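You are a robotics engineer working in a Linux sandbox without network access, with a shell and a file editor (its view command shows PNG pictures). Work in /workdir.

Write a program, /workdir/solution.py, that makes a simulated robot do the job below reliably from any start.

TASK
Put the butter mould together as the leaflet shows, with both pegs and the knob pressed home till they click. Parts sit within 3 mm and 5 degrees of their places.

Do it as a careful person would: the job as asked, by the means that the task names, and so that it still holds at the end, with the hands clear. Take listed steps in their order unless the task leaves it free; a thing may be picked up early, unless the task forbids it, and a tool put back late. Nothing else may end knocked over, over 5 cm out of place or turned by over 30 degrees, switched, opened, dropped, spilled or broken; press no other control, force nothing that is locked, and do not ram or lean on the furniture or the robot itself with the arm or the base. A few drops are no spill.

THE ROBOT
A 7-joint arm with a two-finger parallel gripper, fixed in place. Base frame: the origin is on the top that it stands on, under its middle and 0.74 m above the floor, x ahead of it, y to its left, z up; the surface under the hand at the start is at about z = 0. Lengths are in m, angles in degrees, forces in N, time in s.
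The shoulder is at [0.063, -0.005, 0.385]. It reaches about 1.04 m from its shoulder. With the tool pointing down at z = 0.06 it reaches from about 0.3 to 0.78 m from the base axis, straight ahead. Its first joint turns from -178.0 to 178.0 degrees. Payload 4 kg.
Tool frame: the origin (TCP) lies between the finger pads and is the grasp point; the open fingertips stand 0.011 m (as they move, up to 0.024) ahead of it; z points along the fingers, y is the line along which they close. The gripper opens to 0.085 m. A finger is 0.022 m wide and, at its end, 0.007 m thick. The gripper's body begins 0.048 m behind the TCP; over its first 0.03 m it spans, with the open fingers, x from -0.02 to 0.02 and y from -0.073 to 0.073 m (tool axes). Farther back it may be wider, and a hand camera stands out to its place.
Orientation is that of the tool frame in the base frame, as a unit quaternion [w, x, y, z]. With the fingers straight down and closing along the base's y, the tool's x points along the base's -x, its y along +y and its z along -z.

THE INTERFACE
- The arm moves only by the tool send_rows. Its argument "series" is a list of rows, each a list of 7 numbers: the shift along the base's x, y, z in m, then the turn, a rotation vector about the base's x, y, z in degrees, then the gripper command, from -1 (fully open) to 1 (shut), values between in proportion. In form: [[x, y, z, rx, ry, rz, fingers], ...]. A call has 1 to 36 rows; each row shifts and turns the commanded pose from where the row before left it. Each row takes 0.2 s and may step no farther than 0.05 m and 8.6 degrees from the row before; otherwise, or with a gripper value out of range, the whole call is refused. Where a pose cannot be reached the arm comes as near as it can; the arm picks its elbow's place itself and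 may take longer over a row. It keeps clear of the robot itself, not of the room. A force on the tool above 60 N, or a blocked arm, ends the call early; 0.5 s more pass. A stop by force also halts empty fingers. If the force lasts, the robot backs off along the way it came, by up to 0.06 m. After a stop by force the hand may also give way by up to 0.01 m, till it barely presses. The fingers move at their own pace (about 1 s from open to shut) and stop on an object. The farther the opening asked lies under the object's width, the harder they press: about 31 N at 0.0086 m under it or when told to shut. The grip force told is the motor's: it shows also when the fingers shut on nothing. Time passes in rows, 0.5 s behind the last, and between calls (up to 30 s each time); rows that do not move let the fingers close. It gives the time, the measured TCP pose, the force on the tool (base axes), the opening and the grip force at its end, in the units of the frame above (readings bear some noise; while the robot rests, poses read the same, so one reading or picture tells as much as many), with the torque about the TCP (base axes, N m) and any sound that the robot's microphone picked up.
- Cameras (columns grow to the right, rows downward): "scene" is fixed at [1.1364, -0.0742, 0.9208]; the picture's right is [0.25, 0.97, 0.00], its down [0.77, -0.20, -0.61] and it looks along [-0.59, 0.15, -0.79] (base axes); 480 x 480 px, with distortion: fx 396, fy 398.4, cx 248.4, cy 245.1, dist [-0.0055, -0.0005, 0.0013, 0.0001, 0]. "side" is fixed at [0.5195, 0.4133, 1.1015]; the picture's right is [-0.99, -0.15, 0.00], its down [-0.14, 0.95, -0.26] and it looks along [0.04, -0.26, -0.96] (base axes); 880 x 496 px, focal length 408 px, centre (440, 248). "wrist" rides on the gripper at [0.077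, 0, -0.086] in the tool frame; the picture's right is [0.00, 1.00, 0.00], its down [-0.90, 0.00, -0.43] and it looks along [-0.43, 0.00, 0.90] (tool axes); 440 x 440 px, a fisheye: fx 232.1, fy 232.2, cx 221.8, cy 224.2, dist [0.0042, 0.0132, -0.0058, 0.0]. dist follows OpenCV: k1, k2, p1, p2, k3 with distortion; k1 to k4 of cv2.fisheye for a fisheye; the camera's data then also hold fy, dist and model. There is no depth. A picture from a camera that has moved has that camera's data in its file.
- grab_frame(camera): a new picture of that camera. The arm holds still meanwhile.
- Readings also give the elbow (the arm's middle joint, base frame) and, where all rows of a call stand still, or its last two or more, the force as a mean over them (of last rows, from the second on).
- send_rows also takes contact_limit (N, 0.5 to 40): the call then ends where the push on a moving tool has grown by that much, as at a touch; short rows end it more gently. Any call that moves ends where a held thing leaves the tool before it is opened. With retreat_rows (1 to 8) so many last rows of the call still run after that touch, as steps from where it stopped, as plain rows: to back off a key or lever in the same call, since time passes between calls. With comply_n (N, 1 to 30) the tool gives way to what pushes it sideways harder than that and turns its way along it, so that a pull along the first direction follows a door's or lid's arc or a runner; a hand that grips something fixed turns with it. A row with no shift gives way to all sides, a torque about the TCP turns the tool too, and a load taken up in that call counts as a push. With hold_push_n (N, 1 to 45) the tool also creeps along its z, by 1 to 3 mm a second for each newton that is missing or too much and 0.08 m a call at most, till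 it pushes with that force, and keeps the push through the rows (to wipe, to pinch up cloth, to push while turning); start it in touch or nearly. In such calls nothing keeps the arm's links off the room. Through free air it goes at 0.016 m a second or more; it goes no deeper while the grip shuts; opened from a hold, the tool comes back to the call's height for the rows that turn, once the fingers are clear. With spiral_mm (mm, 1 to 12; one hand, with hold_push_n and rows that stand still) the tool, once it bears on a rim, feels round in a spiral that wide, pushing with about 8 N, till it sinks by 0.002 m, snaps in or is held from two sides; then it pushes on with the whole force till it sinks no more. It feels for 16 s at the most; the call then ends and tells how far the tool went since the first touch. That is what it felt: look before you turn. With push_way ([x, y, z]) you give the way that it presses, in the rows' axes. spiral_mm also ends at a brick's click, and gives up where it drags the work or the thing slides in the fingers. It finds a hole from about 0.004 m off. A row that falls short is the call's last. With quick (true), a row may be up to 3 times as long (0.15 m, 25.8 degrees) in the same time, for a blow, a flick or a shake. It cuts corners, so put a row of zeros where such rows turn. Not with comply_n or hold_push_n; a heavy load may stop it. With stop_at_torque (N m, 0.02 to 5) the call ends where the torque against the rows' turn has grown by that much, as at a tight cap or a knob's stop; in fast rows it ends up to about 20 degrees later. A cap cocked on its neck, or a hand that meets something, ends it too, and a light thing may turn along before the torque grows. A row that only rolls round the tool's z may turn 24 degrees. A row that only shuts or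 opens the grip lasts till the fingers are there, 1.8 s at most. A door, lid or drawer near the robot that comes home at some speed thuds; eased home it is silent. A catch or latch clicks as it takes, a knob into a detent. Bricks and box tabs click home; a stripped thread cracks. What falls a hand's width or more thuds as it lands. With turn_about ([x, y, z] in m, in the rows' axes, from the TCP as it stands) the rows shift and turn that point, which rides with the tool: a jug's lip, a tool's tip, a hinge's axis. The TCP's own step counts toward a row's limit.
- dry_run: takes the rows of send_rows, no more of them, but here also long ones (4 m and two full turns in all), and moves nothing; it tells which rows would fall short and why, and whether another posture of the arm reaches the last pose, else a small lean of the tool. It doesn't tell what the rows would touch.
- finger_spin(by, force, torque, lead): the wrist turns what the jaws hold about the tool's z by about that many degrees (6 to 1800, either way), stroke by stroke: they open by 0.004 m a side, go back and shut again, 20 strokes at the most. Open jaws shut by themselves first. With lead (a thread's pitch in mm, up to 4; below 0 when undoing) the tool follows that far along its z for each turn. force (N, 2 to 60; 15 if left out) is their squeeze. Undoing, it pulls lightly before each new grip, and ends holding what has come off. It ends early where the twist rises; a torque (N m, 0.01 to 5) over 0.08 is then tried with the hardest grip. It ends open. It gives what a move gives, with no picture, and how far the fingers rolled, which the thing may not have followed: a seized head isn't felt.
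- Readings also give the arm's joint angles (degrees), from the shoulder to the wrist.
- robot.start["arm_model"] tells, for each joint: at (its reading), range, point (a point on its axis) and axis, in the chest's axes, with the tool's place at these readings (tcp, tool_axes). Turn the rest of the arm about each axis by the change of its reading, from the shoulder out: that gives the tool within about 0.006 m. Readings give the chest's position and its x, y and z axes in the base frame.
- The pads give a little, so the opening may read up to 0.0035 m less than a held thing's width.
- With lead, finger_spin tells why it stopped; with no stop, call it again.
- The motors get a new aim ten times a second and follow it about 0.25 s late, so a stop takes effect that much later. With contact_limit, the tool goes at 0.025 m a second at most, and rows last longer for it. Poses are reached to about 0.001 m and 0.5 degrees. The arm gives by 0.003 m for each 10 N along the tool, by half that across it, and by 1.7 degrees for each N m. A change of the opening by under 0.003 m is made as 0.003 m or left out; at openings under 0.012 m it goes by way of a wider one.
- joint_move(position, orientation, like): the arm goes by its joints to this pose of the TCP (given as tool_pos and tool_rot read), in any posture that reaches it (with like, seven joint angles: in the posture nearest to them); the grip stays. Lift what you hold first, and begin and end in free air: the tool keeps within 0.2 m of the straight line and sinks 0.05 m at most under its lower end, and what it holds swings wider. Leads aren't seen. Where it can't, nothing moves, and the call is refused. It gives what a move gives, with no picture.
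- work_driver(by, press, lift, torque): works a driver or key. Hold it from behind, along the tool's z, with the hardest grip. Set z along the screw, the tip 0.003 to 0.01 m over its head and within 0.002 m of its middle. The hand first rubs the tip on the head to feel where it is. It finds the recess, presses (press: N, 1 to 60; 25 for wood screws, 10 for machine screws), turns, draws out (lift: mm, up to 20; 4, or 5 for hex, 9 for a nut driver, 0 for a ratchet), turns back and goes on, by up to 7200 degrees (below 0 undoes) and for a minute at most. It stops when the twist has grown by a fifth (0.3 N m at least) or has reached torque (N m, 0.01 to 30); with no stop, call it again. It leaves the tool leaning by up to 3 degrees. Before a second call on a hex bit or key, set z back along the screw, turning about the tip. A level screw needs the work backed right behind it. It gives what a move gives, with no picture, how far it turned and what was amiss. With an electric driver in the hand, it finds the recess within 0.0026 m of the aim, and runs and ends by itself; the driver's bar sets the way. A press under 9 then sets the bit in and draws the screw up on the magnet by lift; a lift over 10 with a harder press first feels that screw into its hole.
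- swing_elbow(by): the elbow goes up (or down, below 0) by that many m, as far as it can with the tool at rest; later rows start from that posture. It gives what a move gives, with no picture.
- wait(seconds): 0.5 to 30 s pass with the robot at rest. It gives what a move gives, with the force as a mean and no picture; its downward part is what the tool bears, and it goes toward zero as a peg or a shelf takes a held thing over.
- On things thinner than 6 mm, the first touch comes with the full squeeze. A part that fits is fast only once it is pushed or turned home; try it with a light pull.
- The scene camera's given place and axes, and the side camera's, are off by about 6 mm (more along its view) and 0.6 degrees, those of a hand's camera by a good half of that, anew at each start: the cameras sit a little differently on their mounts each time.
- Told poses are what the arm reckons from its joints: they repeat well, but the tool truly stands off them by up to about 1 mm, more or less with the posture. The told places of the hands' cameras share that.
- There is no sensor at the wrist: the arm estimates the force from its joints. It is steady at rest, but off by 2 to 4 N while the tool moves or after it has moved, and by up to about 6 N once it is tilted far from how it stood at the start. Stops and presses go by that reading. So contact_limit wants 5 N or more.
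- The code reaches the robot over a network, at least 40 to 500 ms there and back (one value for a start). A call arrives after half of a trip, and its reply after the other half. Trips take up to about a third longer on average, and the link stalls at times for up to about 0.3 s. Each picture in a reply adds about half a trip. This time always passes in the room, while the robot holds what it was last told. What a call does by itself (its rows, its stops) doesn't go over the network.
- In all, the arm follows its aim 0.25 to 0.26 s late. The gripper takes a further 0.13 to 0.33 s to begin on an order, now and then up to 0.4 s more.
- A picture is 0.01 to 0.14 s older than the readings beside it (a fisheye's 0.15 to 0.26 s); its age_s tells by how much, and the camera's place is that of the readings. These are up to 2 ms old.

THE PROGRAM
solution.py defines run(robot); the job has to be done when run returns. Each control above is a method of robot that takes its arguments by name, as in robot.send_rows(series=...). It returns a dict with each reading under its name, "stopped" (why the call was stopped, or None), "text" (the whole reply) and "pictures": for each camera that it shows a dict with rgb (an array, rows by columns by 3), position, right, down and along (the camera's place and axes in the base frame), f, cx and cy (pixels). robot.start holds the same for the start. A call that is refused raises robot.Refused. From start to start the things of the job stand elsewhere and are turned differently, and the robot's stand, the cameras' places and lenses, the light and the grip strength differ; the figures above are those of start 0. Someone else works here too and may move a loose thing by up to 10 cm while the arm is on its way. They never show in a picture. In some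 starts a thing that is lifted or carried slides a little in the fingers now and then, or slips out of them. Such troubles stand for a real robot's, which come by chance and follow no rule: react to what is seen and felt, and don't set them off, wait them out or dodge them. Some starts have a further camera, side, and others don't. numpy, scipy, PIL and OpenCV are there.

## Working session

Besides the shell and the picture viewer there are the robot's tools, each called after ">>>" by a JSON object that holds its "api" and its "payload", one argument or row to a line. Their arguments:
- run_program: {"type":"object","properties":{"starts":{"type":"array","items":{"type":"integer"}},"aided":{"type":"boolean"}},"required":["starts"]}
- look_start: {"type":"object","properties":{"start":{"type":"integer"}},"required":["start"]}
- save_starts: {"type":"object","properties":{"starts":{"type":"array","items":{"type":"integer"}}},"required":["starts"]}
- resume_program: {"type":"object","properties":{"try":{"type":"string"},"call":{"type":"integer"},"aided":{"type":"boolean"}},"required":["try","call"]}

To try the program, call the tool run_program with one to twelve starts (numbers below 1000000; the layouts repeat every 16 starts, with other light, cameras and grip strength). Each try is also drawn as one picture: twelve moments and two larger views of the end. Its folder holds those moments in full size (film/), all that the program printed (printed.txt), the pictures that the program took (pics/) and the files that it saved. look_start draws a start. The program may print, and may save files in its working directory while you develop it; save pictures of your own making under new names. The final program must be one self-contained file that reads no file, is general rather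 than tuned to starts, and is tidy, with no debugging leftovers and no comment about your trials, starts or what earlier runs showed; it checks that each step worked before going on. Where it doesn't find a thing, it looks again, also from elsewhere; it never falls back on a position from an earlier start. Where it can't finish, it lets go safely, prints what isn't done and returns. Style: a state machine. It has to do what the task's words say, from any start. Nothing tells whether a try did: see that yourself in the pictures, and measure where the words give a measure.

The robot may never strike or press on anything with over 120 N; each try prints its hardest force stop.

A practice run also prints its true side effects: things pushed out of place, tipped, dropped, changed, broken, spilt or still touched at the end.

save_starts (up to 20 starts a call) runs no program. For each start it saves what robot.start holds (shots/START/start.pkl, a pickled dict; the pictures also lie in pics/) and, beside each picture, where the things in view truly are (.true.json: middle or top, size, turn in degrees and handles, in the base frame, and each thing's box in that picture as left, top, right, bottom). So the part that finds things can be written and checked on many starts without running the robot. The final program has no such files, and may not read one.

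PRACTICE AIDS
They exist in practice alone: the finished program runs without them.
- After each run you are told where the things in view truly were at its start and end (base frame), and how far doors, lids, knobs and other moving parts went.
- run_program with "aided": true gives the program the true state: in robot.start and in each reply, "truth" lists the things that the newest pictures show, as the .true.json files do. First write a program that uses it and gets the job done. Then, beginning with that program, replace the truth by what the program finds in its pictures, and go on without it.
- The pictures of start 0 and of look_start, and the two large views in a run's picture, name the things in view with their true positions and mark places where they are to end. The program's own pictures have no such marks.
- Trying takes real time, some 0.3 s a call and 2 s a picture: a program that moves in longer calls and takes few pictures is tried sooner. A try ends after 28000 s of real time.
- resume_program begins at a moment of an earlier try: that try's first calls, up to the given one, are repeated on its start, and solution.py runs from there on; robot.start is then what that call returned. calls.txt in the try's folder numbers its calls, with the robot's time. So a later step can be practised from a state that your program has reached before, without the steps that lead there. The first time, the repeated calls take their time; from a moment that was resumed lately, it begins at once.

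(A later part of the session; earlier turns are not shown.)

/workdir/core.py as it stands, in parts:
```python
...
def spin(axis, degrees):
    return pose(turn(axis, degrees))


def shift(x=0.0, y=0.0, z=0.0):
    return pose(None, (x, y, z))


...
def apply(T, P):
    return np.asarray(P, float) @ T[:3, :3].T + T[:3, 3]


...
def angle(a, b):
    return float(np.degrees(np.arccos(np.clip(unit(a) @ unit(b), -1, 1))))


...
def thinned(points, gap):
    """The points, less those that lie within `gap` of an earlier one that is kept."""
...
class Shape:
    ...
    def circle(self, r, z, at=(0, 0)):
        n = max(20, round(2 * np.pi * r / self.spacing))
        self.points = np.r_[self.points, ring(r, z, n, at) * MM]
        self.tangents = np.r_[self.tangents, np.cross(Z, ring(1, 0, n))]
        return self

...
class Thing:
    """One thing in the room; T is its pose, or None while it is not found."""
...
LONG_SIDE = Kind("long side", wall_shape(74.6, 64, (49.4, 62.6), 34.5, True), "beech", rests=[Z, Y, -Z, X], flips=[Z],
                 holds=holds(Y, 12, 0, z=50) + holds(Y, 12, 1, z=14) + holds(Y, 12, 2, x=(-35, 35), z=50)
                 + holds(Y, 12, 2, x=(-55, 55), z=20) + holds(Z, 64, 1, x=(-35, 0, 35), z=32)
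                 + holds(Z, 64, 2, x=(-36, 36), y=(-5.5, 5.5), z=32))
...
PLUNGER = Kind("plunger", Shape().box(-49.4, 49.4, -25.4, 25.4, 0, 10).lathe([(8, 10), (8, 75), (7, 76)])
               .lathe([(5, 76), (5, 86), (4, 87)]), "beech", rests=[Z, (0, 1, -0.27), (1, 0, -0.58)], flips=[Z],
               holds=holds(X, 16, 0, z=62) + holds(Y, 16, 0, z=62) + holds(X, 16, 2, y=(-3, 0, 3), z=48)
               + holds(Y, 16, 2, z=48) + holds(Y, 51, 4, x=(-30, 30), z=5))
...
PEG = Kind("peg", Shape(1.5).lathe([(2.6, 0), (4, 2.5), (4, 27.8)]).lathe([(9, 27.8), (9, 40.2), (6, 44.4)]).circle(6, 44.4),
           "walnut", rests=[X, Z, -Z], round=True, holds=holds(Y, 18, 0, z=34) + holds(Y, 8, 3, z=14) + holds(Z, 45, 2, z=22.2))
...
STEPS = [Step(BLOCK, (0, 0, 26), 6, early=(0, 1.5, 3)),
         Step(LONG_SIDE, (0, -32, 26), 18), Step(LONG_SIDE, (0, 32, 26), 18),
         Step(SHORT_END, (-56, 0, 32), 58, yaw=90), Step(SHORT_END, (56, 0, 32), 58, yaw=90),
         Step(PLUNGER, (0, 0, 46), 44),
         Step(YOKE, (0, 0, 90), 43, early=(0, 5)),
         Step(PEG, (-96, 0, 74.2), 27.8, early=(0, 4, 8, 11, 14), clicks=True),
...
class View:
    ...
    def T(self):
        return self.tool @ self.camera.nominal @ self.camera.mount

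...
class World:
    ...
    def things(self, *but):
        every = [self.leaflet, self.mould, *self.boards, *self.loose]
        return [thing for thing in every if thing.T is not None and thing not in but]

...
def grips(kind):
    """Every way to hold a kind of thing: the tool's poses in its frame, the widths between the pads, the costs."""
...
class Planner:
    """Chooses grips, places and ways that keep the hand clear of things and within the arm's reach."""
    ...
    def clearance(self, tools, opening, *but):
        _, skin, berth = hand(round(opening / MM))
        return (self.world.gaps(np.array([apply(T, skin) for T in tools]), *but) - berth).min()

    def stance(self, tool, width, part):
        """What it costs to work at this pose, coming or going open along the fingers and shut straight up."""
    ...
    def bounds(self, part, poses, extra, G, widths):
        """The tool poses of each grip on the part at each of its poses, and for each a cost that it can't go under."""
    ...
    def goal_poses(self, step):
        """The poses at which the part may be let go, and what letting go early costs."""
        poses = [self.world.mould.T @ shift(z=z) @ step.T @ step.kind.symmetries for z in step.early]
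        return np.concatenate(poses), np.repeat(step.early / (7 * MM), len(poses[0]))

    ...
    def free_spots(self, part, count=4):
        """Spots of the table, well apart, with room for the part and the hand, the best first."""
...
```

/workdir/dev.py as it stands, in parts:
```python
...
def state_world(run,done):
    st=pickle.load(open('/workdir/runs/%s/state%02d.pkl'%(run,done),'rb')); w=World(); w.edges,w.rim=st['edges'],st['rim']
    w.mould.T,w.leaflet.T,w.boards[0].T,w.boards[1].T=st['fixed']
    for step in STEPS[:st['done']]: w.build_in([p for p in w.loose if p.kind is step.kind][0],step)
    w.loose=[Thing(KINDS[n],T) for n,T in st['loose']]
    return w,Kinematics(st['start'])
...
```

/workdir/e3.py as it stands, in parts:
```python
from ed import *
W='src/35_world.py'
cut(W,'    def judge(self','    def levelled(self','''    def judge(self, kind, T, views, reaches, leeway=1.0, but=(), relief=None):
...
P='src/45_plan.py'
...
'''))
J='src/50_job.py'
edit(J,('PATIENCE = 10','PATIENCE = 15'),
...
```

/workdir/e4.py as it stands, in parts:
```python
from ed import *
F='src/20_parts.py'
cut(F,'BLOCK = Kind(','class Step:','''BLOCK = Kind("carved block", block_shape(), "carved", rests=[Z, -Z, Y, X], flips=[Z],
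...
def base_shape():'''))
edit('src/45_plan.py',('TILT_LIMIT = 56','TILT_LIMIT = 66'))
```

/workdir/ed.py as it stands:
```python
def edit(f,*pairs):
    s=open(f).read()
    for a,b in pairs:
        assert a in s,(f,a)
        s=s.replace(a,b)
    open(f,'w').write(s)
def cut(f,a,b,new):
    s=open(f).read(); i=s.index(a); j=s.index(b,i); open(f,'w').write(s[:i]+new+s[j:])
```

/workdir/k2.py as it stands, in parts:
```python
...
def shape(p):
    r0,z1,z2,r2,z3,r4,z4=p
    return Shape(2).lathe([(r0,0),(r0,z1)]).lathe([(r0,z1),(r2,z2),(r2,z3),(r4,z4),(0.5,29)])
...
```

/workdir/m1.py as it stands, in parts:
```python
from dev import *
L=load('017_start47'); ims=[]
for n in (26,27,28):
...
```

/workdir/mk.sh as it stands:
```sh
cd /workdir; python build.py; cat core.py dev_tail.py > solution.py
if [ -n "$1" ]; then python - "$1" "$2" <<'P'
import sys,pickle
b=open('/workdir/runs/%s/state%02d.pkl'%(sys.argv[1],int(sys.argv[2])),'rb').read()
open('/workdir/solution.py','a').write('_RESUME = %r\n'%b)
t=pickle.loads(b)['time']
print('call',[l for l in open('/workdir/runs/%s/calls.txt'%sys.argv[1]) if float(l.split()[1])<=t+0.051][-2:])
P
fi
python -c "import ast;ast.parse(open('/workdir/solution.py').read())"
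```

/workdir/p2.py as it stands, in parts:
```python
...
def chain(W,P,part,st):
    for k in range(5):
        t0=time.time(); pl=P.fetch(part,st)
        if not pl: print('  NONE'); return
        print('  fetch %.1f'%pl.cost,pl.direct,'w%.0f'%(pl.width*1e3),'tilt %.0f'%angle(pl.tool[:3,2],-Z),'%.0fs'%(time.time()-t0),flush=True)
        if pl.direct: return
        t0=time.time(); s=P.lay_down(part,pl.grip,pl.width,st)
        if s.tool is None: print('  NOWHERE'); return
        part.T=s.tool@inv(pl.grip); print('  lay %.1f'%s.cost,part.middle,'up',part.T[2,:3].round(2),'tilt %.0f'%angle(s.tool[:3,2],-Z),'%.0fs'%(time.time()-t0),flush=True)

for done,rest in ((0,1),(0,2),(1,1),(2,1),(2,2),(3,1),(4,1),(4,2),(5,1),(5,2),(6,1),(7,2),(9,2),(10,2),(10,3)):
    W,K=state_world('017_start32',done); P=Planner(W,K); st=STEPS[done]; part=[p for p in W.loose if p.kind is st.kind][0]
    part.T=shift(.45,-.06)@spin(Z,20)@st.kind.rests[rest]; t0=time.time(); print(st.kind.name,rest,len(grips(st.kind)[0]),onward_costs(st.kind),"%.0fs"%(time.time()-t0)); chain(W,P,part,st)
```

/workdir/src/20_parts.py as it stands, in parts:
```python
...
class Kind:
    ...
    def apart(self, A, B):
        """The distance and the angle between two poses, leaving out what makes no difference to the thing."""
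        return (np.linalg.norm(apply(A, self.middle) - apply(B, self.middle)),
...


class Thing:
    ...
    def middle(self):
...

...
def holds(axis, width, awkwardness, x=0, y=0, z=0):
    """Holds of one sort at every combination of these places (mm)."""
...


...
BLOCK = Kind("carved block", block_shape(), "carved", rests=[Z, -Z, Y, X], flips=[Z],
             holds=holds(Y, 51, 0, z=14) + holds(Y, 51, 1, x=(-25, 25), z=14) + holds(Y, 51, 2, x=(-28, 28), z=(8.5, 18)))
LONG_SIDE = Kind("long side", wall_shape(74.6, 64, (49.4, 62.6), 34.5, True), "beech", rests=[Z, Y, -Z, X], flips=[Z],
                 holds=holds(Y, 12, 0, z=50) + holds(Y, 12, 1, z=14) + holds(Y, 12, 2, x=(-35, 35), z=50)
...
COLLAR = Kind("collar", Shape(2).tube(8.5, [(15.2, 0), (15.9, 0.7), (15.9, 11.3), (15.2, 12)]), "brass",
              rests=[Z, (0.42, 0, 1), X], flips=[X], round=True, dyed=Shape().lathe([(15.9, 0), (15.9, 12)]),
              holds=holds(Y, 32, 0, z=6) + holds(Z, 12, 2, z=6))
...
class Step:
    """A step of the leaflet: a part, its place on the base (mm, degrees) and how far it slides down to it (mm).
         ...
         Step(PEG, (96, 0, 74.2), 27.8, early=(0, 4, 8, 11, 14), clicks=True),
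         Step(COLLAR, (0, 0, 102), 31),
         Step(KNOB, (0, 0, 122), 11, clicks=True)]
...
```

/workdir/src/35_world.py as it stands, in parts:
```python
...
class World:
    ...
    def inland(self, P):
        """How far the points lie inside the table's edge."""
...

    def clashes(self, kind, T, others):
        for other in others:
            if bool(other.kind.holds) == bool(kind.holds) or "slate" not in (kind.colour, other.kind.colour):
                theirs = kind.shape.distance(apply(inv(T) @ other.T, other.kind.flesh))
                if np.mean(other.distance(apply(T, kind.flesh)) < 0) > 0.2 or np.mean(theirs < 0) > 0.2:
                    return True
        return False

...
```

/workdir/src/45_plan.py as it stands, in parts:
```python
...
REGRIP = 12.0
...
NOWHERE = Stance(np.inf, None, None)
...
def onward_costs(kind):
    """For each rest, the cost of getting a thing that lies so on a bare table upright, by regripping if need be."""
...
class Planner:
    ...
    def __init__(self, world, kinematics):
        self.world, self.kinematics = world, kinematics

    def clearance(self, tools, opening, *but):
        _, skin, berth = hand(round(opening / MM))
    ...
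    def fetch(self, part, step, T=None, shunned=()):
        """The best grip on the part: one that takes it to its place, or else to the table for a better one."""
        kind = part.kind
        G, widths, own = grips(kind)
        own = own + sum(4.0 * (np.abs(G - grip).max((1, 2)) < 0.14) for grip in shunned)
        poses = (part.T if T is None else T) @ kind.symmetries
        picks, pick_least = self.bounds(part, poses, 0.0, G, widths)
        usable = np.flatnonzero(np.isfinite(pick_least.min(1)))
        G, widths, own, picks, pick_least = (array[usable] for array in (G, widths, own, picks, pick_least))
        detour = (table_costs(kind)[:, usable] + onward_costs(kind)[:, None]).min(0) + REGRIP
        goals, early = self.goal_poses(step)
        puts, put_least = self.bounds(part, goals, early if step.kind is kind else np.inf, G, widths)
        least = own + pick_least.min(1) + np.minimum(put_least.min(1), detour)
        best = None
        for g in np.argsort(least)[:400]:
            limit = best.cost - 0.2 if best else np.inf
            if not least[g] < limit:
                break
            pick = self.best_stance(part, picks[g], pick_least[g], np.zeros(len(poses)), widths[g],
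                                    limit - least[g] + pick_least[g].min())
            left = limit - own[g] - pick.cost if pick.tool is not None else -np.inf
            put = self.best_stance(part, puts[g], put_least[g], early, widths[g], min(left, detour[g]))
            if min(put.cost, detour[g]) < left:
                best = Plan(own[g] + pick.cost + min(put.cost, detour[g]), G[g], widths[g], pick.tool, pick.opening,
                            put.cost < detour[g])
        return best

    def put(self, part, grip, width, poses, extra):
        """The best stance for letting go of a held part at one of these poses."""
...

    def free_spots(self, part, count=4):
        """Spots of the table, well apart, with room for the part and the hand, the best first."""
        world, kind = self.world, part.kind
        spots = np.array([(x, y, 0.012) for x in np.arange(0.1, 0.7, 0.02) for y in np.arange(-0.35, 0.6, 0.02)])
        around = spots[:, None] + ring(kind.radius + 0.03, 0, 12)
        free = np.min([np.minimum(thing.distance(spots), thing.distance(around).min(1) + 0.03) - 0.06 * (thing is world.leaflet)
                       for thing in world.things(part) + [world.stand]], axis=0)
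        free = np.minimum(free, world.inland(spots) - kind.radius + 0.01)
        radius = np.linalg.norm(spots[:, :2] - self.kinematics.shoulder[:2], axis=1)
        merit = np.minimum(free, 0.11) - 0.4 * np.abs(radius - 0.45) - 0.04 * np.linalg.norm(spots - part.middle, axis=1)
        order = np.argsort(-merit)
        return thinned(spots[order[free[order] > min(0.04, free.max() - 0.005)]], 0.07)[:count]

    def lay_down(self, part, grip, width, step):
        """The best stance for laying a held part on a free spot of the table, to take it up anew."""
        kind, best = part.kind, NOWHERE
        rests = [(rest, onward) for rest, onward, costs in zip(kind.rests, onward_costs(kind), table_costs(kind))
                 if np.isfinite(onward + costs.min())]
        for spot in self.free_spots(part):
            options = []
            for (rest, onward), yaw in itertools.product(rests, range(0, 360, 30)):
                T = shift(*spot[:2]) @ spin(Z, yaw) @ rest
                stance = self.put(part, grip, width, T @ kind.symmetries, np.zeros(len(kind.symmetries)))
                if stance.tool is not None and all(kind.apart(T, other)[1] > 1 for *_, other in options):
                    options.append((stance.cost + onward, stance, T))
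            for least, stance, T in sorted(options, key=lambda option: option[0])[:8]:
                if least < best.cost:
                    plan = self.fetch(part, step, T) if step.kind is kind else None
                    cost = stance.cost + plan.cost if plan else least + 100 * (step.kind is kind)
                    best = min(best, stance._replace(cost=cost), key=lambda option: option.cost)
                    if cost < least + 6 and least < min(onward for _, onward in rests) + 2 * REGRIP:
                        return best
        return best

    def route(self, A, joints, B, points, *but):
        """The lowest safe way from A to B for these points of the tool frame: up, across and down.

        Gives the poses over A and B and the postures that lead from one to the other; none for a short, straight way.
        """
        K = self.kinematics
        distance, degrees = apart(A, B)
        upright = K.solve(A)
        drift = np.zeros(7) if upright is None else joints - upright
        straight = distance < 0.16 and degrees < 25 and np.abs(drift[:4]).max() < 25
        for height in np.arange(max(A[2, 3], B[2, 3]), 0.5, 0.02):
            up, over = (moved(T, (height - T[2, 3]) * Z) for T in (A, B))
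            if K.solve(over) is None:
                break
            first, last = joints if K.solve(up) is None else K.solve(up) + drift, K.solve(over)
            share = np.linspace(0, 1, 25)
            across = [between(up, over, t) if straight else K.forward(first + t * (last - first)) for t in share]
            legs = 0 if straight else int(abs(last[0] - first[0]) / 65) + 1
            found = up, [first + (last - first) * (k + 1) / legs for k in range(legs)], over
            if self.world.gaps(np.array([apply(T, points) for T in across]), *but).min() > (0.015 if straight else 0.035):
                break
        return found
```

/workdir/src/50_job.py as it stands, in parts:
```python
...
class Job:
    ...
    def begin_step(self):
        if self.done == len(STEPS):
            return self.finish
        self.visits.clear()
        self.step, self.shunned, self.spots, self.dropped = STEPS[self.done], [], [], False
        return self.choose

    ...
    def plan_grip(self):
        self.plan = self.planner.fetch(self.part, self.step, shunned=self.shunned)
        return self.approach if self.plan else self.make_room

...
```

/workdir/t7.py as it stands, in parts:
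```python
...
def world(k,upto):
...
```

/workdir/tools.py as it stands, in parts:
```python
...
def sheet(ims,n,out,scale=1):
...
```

```bash
cd /workdir && cat > p3.py <<'E'
from dev import *
W,K=state_world('017_start33',5); P=Planner(W,K); st=STEPS[5]; part=[p for p in W.loose if p.kind is st.kind][0]
print(P.free_spots(part))
part.T=shift(.2,.0)@spin(Z,90)@st.kind.rests[1]
W.loose=[part]; W.boards=[]; W.stand.T=shift(-1)
part.T=shift(.3,.35)@spin(Z,200)@st.kind.rests[1]
G,widths,own=grips(PLUNGER)
picks,pl=P.bounds(part,part.T@PLUNGER.symmetries,0.,G,widths)
goals,early=P.goal_poses(st); puts,ul=P.bounds(part,goals,early,G,widths)
tot=own+pl.min(1)+ul.min(1)
for g in np.argsort(tot)[:14]:
    a,b=picks[g,pl[g].argmin()],puts[g,ul[g].argmin()]
    print('%.1f own %.1f'%(tot[g],own[g]),(G[g][:3,3]*1e3).round(),'tilts %.0f %.0f'%(angle(a[:3,2],-Z),angle(b[:3,2],-Z)),'camup',a[2,0]>0,'clear',[round(P.clearance([T],w,part)*1e3,1) for T in (a,b) for w in (widths[g],widths[g]+.01)],[round(P.stance(T,widths[g],part).cost,1) for T in (*picks[g],*puts[g])])
E
python p3.py
```

```text
[[0.1  0.23 0.01]
 [0.3  0.05 0.01]]
11.7 own 2.7 [ 0. 17. 59.] tilts 53 52 camup True clear [np.float64(4.7), np.float64(4.9), np.float64(1.4), np.float64(1.4)] [np.float64(7.2), inf, inf, inf]
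11.7 own 2.7 [  0. -17.  59.] tilts 53 52 camup True clear [np.float64(4.7), np.float64(4.9), np.float64(1.4), np.float64(1.4)] [inf, np.float64(7.2), inf, inf]
11.8 own 2.7 [  0. -18.  57.] tilts 45 60 camup True clear [np.float64(4.9), np.float64(5.2), np.float64(0.6), np.float64(0.8)] [inf, np.float64(5.6), inf, inf]
11.8 own 2.7 [ 0. 18. 57.] tilts 45 60 camup True clear [np.float64(4.9), np.float64(5.2), np.float64(0.6), np.float64(0.8)] [np.float64(5.6), inf, inf, inf]
11.9 own 2.7 [ 0. 15. 60.] tilts 60 45 camup True clear [np.float64(4.6), np.float64(4.8), np.float64(2.9), np.float64(2.7)] [inf, inf, inf, inf]
11.9 own 2.7 [  0. -15.  60.] tilts 60 45 camup True clear [np.float64(4.6), np.float64(4.8), np.float64(2.9), np.float64(2.7)] [inf, inf, inf, inf]
12.6 own 2.2 [  0. -14.  56.] tilts 53 52 camup True clear [np.float64(2.2), np.float64(2.5), np.float64(1.4), np.float64(1.5)] [inf, np.float64(8.6), inf, inf]
12.6 own 2.2 [ 0. 14. 56.] tilts 53 52 camup True clear [np.float64(2.2), np.float64(2.5), np.float64(1.4), np.float64(1.5)] [np.float64(8.6), inf, inf, inf]
12.8 own 2.7 [ 0. 13. 58.] tilts 60 45 camup True clear [np.float64(2.6), np.float64(2.9), np.float64(4.0), np.float64(3.7)] [inf, inf, inf, inf]
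12.8 own 2.7 [  0. -13.  58.] tilts 60 45 camup True clear [np.float64(2.6), np.float64(2.9), np.float64(4.0), np.float64(3.7)] [inf, inf, inf, inf]
12.8 own 4.0 [ 0. 19. 60.] tilts 53 52 camup True clear [np.float64(6.5), np.float64(6.7), np.float64(1.8), np.float64(2.0)] [np.float64(7.1), inf, inf, inf]
12.8 own 4.0 [  0. -19.  60.] tilts 53 52 camup True clear [np.float64(6.5), np.float64(6.7), np.float64(1.8), np.float64(2.0)] [inf, np.float64(7.1), inf, inf]
13.0 own 2.2 [  0. -15.  55.] tilts 45 60 camup True clear [np.float64(2.1), np.float64(2.4), np.float64(-1.8), np.float64(-1.6)] [inf, np.float64(7.3), inf, inf]
13.0 own 2.2 [ 0. 15. 55.] tilts 45 60 camup True clear [np.float64(2.1), np.float64(2.4), np.float64(-1.8), np.float64(-1.6)] [np.float64(7.3), inf, inf, inf]
```

```bash
cd /workdir && cat > p4.py <<'E'
from dev import *
import tools
ims=[]
for run,done in (('017_start33',1),('017_start33',7),('017_start47',0),('017_start34',0)):
    W,K=state_world(run,done); P=Planner(W,K); im=np.full((750,700,3),255,np.uint8)
    px=lambda p:np.c_[(np.atleast_2d(p)[:,0]+.25)*500,(0.75-np.atleast_2d(p)[:,1])*500].astype(np.int32)
    cv2.polylines(im,[px(W.rim)],True,(0,160,0),2)
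    for t in W.things()+[W.stand]:
        for pc in t.kind.shape.pieces: cv2.polylines(im,[cv2.convexHull(px(apply(t.T,pc.corners)))],True,(0,0,0),1)
    for r in (.3,.45,.6): cv2.circle(im,tuple(map(int,px(K.shoulder)[0])),int(r*500),(200,200,200))
    for kind,col in ((PEG,(0,0,255)),(LONG_SIDE,(255,0,0))):
        part=Thing(kind,shift(.5,.1))
        for k,s in enumerate(P.free_spots(part)): cv2.putText(im,str(k),tuple(map(int,px(s)[0]+(-5,5))),0,.5,col,2)
    ims.append(im)
tools.sheet(ims,2,'v/a.jpg',1)
E
python p4.py
```

```text
(no output)
```

View /workdir/v/a.jpg

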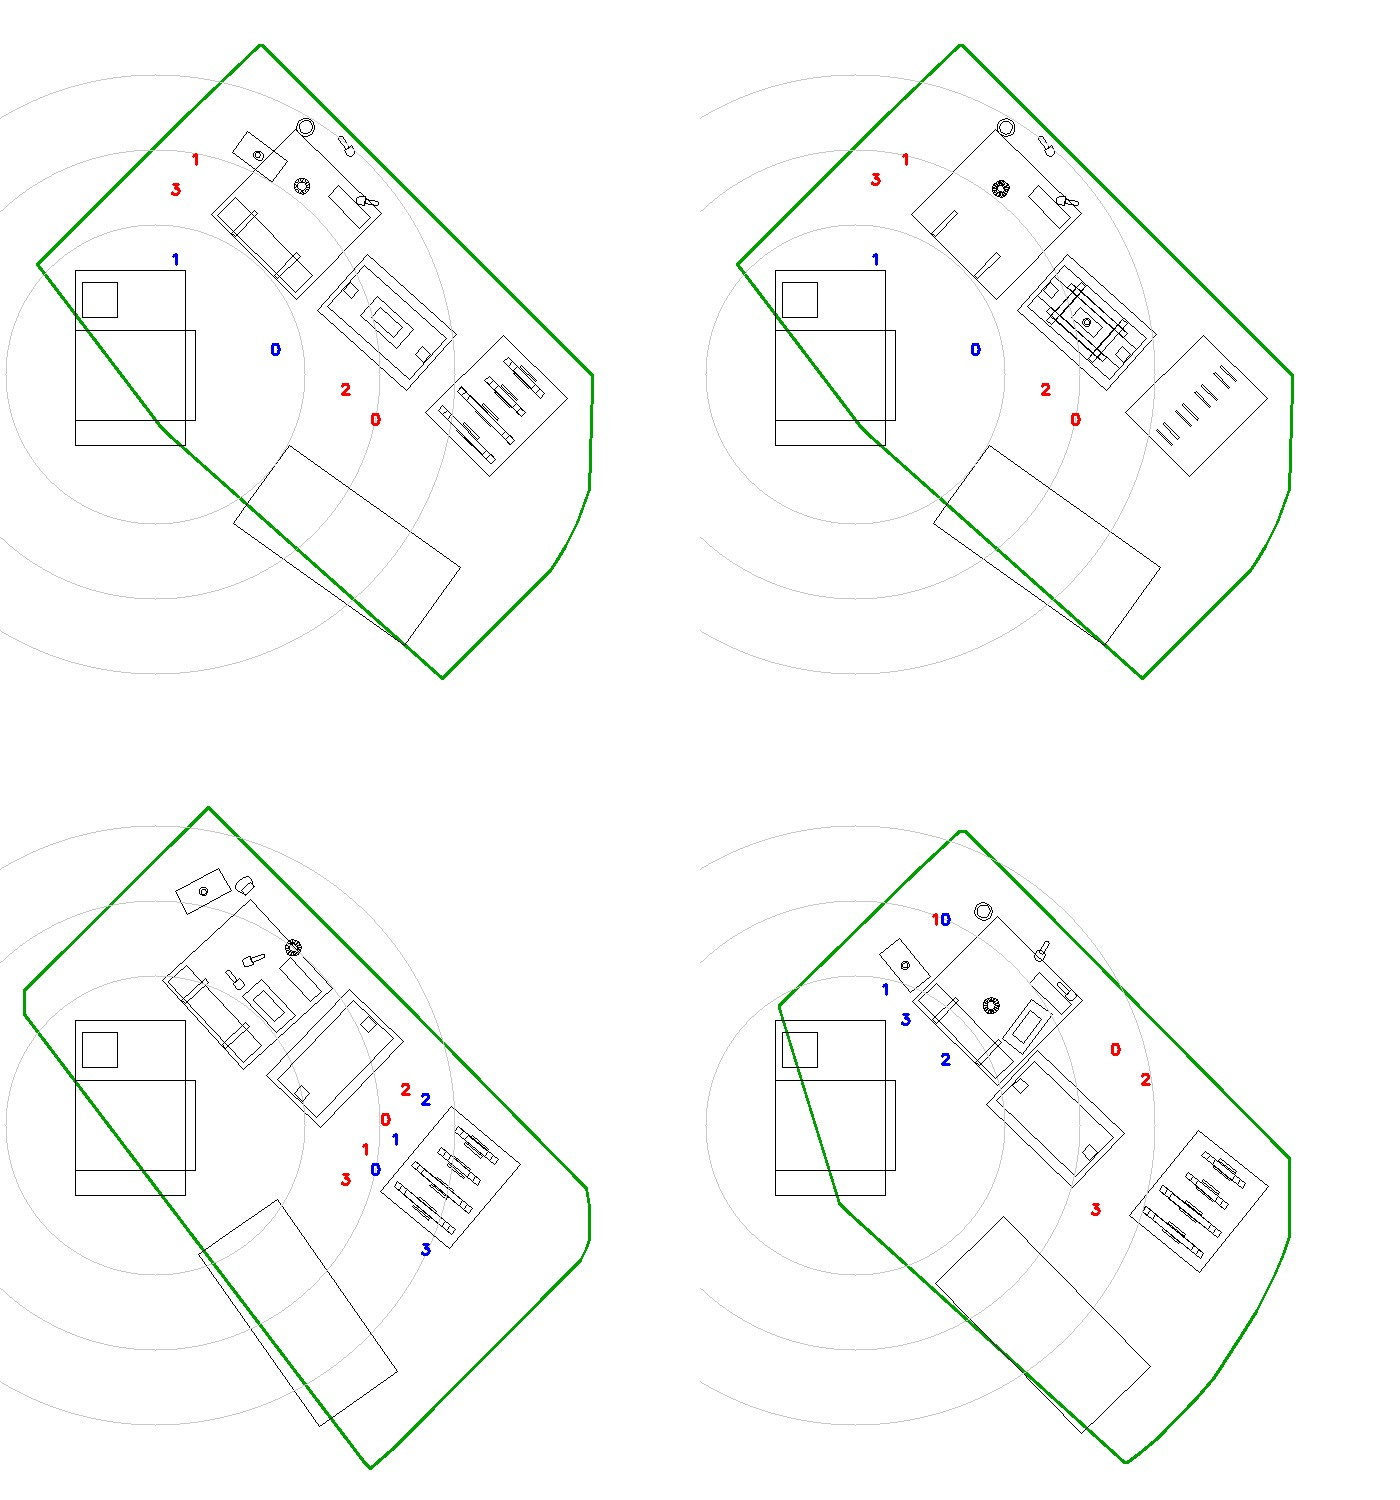

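```bash
cd /workdir && cat > e5.py <<'E'
from ed import *
P='src/45_plan.py'
cut(P,'    def free_spots(self','    def route(self','''    def free_spots(self, part, count=4):
        """Spots of the table, well apart, with room for the part and the hand, the best first."""
        spots = np.array(list(itertools.product(np.arange(0.0, 0.7, 0.02), np.arange(-0.35, 0.6, 0.02))))
        radius = np.linalg.norm(spots - self.kinematics.shoulder[:2], axis=1)
        merit = (np.minimum(self.world.room(spots, part), 0.11) - 0.4 * np.abs(radius - 0.47)
                 - 0.04 * np.linalg.norm(spots - part.middle[:2], axis=1))
        return thinned(spots[np.argsort(-merit)], 0.07)[:count]

    def lay_down(self, part, grip, width, step):
        """The best stance for laying a held part on a free spot of the table, to take it up anew.

        Where going on from a rest turns out dearer than was thought, that is kept in mind.
        """
        kind, best, found = part.kind, NOWHERE, {}
        onward = self.onward(kind)
        for spot in self.free_spots(part):
            options = []
            for rest, yaw in itertools.product(np.flatnonzero(np.isfinite(onward)), range(0, 360, 30)):
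                T = shift(*spot) @ spin(Z, yaw) @ kind.rests[rest]
                if (self.world.room(apply(T, kind.corners)[:, :2], part).min() > 0.012
                        and all(kind.apart(T, other)[1] > 1 for *_, other in options)):
                    stance = self.put(part, grip, width, T @ kind.symmetries, np.zeros(len(kind.symmetries)))
                    options += [(stance.cost + onward[rest], stance, rest, T)] * (stance.tool is not None)
            for least, stance, rest, T in sorted(options, key=lambda option: option[0])[:8]:
                if least < best.cost:
                    plan = self.fetch(part, step, T) if step.kind is kind else None
                    cost = plan.cost if plan else onward[rest] + 100 * (step.kind is kind)
                    if cost < onward[rest] + 6 and stance.cost + cost < best.cost:
                        return stance._replace(cost=stance.cost + cost)
                    found[rest] = min(cost, found.get(rest, np.inf))
                    best = min(best, stance._replace(cost=stance.cost + cost), key=lambda option: option.cost)
        onward[list(found)] = list(found.values())
        return best

    def choose_grip(self, part, step, shunned):
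        """The best grip on the part, with the way onward made sure of where it has to be laid down first."""
        plan, shunned = None, list(shunned)
        for _ in range(4):
            plan, before = self.fetch(part, step, shunned=shunned), self.onward(part.kind).copy()
            if plan is None or plan.direct:
                break
            if self.lay_down(part, plan.grip, plan.width, step).tool is None:
                shunned += [plan.grip] * 3
            elif np.array_equal(before, self.onward(part.kind)):
                break
        return plan

''')
edit(P,('''        self.world, self.kinematics = world, kinematics
''','''        self.world, self.kinematics = world, kinematics
        self.onward = functools.lru_cache(maxsize=None)(lambda kind: onward_costs(kind).copy())
'''),('onward_costs(kind)[:, None]).min(0) + REGRIP','self.onward(kind)[:, None]).min(0) + REGRIP'))
edit('src/35_world.py',('''    def clashes(self''','''    def room(self, spots, *but):
        """How far the spots lie from the ground that things take up, tall ones with a berth, and from the table's edge."""
        room = self.inland(spots) - 0.02
        for thing in self.things(*but) + [self.stand]:
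            edges = ConvexHull(apply(thing.T, thing.kind.corners)[:, :2]).equations
            berth = 0.04 * (thing in (self.leaflet, self.stand))
            room = np.minimum(room, (spots @ edges[:, :2].T + edges[:, 2]).max(1) - berth)
        return room

    def clashes(self'''))
edit('src/50_job.py',('self.plan = self.planner.fetch(self.part, self.step, shunned=self.shunned)','self.plan = self.planner.choose_grip(self.part, self.step, self.shunned)'),
('''        self.visits.clear()
''','''        self.visits.clear()
        self.planner.onward.cache_clear()
'''))
edit('src/20_parts.py',('''holds(Y, 51, 2, x=(-28, 28), z=(8.5, 18)))''','''holds(Y, 51, 2, x=(-28, 28), z=(8.5, 18))
             + holds(Z, 20, 3, x=(-22, 22), y=(-8, 8), z=10))'''),
('Step(COLLAR, (0, 0, 102), 31),','Step(COLLAR, (0, 0, 102), 31, early=(0, 4, 8, 13)),'))
E
python e5.py; sh mk.sh; sed -i 's/017_start32/017_start33/; s/pl=P.fetch(part,st)/pl=P.choose_grip(part,st,[])/; s/state_world(.017_start33.,done); P/state_world("017_start33",min(done,7)); [W.build_in([p for p in W.loose if p.kind is s.kind][0],s) for s in STEPS[7:done]]; P/' p2.py; timeout 570 python p2.py
```

```text
carved block 1 3064 [ 0.7  31.27 30.86  6.92] 1s
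  fetch 31.8 False w51 tilt 30 0s
  lay 34.0 [ 0.52 -0.11  0.01] up [-0. -0. -1.] tilt 30 0s
  fetch 31.3 False w51 tilt 30 0s
  lay 34.0 [ 0.52 -0.11  0.01] up [ 0.  0. -1.] tilt 30 0s
  fetch 31.3 False w51 tilt 30 0s
  lay 34.0 [ 0.52 -0.11  0.01] up [ 0.  0. -1.] tilt 30 0s
  fetch 31.3 False w51 tilt 30 0s
  lay 34.0 [ 0.52 -0.11  0.01] up [ 0.  0. -1.] tilt 30 0s
  fetch 31.3 False w51 tilt 30 0s
  lay 34.0 [ 0.52 -0.11  0.01] up [ 0.  0. -1.] tilt 30 0s
carved block 2 3064 [ 0.7  31.27 30.86  6.92] 0s
  fetch 45.6 False w20 tilt 30 2s
  lay 34.7 [ 0.52 -0.11  0.05] up [ 1. -0.  0.] tilt 60 1s
  fetch 25.1 False w51 tilt 38 1s
  lay 25.3 [ 0.52 -0.11  0.05] up [ 1.  0. -0.] tilt 38 0s
  fetch 22.6 False w51 tilt 38 1s
  lay 25.2 [ 0.52 -0.11  0.05] up [-1. -0.  0.] tilt 38 0s
  fetch 22.6 False w51 tilt 38 1s
  lay 25.2 [ 0.52 -0.11  0.05] up [-1. -0.  0.] tilt 38 0s
  fetch 22.6 False w51 tilt 38 1s
  lay 25.2 [ 0.52 -0.11  0.05] up [-1. -0.  0.] tilt 38 0s
long side 1 2906 [ 0.2  32.74 29.66  8.27] 1s
  fetch 33.1 False w64 tilt 30 0s
  lay 35.6 [ 0.52 -0.11  0.01] up [ 0. -1.  0.] tilt 30 0s
  fetch 47.5 False w64 tilt 30 1s
  lay 36.1 [ 0.52 -0.11  0.07] up [ 1. -0.  0.] tilt 60 0s
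  fetch 26.6 False w12 tilt 30 1s
  lay 17.2 [ 0.52 -0.11  0.07] up [ 1.  0. -0.] tilt 30 0s
  fetch 15.7 True w12 tilt 45 0s
long side 1 2906 [ 0.2  32.74 29.66  8.27] 0s
  fetch 33.1 False w64 tilt 30 0s
  lay 35.6 [ 0.52 -0.11  0.01] up [ 0. -1.  0.] tilt 30 0s
  fetch 32.7 False w64 tilt 30 1s
  lay 20.6 [ 0.58 -0.17  0.07] up [ 1. -0.  0.] tilt 60 1s
  fetch 13.3 True w12 tilt 45 0s
long side 2 2906 [ 0.2  32.74 29.66  8.27] 0s
  fetch 31.9 False w12 tilt 30 0s
  lay 31.3 [ 0.52 -0.11  0.03] up [-0. -0. -1.] tilt 30 0s
  fetch 29.8 False w12 tilt 30 0s
  lay 31.5 [ 0.52 -0.11  0.03] up [ 0.  0. -1.] tilt 30 0s
  fetch 29.8 False w12 tilt 30 0s
  lay 31.5 [ 0.52 -0.11  0.03] up [ 0.  0. -1.] tilt 30 0s
  fetch 29.8 False w12 tilt 30 0s
  lay 31.5 [ 0.52 -0.11  0.03] up [ 0.  0. -1.] tilt 30 0s
  fetch 29.8 False w12 tilt 30 0s
  lay 31.5 [ 0.52 -0.11  0.03] up [ 0.  0. -1.] tilt 30 0s
short end 1 3386 [ 0.2  32.53 29.36  8.07] 1s
  fetch 47.7 False w58 tilt 0 0s
  lay 32.9 [ 0.52 -0.11  0.01] up [0. 1. 0.] tilt 0 0s
  fetch 32.7 False w58 tilt 30 0s
  lay 35.5 [ 0.52 -0.11  0.01] up [ 0. -1.  0.] tilt 30 0s
  fetch 32.6 False w58 tilt 30 0s
  lay 35.5 [ 0.52 -0.11  0.01] up [ 0. -1.  0.] tilt 30 0s
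  fetch 32.6 False w58 tilt 30 0s
  lay 35.5 [ 0.52 -0.11  0.01] up [ 0. -1.  0.] tilt 30 0s
  fetch 32.6 False w58 tilt 30 0s
  lay 35.5 [ 0.52 -0.11  0.01] up [ 0. -1.  0.] tilt 30 0s
short end 1 3386 [ 0.2  32.53 29.36  8.07] 0s
  fetch 47.7 False w58 tilt 0 0s
  lay 32.9 [ 0.52 -0.11  0.01] up [0. 1. 0.] tilt 0 0s
  fetch 32.7 False w58 tilt 30 0s
  lay 35.5 [ 0.52 -0.11  0.01] up [ 0. -1.  0.] tilt 30 0s
  fetch 32.6 False w58 tilt 30 0s
  lay 35.5 [ 0.52 -0.11  0.01] up [ 0. -1.  0.] tilt 30 0s
  fetch 32.6 False w58 tilt 30 0s
  lay 35.5 [ 0.52 -0.11  0.01] up [ 0. -1.  0.] tilt 30 0s
  fetch 32.6 False w58 tilt 30 0s
  lay 35.5 [ 0.52 -0.11  0.01] up [ 0. -1.  0.] tilt 30 0s
short end 2 3386 [ 0.2  32.53 29.36  8.07] 0s
  fetch 31.8 False w12 tilt 30 0s
  lay 31.0 [ 0.52 -0.11  0.03] up [-0. -0. -1.] tilt 30 0s
  fetch 29.4 False w12 tilt 30 0s
  lay 31.0 [ 0.52 -0.11  0.03] up [-0. -0. -1.] tilt 30 0s
  fetch 29.4 False w12 tilt 30 0s
  lay 31.0 [ 0.52 -0.11  0.03] up [-0. -0. -1.] tilt 30 0s
  fetch 29.4 False w12 tilt 30 0s
  lay 31.0 [ 0.52 -0.11  0.03] up [-0. -0. -1.] tilt 30 0s
  fetch 29.4 False w12 tilt 30 0s
  lay 31.0 [ 0.52 -0.11  0.03] up [-0. -0. -1.] tilt 30 0s
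plunger 1 2202 [ 1.7  11.7  12.68] 1s
  fetch 38.3 False w16 tilt 0 4s
  lay 29.0 [ 0.52 -0.11  0.02] up [ 0.    0.97 -0.26] tilt 0 0s
  fetch 28.7 False w16 tilt 45 0s
  lay 34.1 [ 0.52 -0.11  0.02] up [ 0.   -0.97 -0.26] tilt 45 0s
  fetch 28.1 False w16 tilt 45 0s
  lay 34.1 [ 0.52 -0.11  0.02] up [ 0.   -0.97 -0.26] tilt 45 0s
  fetch 28.1 False w16 tilt 45 0s
  lay 34.1 [ 0.52 -0.11  0.02] up [ 0.   -0.97 -0.26] tilt 45 0s
  fetch 28.1 False w16 tilt 45 0s
  lay 34.1 [ 0.52 -0.11  0.02] up [ 0.   -0.97 -0.26] tilt 45 0s
plunger 2 2202 [ 1.7  11.7  12.68] 0s
  fetch 32.2 False w16 tilt 8 3s
  lay 21.1 [0.2  0.45 0.03] up [-0.87 -0.   -0.5 ] tilt 8 1s
  fetch 20.8 True w16 tilt 60 0s
yoke 1 1662 [ 4. inf] 0s
  NONE
peg 2 6242 [10.53  0.07 36.05] 2s
  fetch 36.3 False w8 tilt 38 2s
  lay 21.9 [ 0.52 -0.11  0.01] up [-1. -0. -0.] tilt 52 2s
  fetch 13.3 True w18 tilt 38 2s
collar 2 4800 [4.  inf 7.5] 5s
  fetch 14.4 True w32 tilt 33 5s
knob 2 4780 [ 0.2   7.29 29.27  4.77] 2s
  fetch 29.3 False w35 tilt 38 2s
  lay 15.7 [ 0.52 -0.11  0.02] up [ 1.  0. -0.] tilt 52 2s
  fetch 8.1 True w35 tilt 38 2s
knob 3 4780 [ 0.2   7.29 29.27  4.77] 0s
  fetch 7.0 True w35 tilt 19 2s
```

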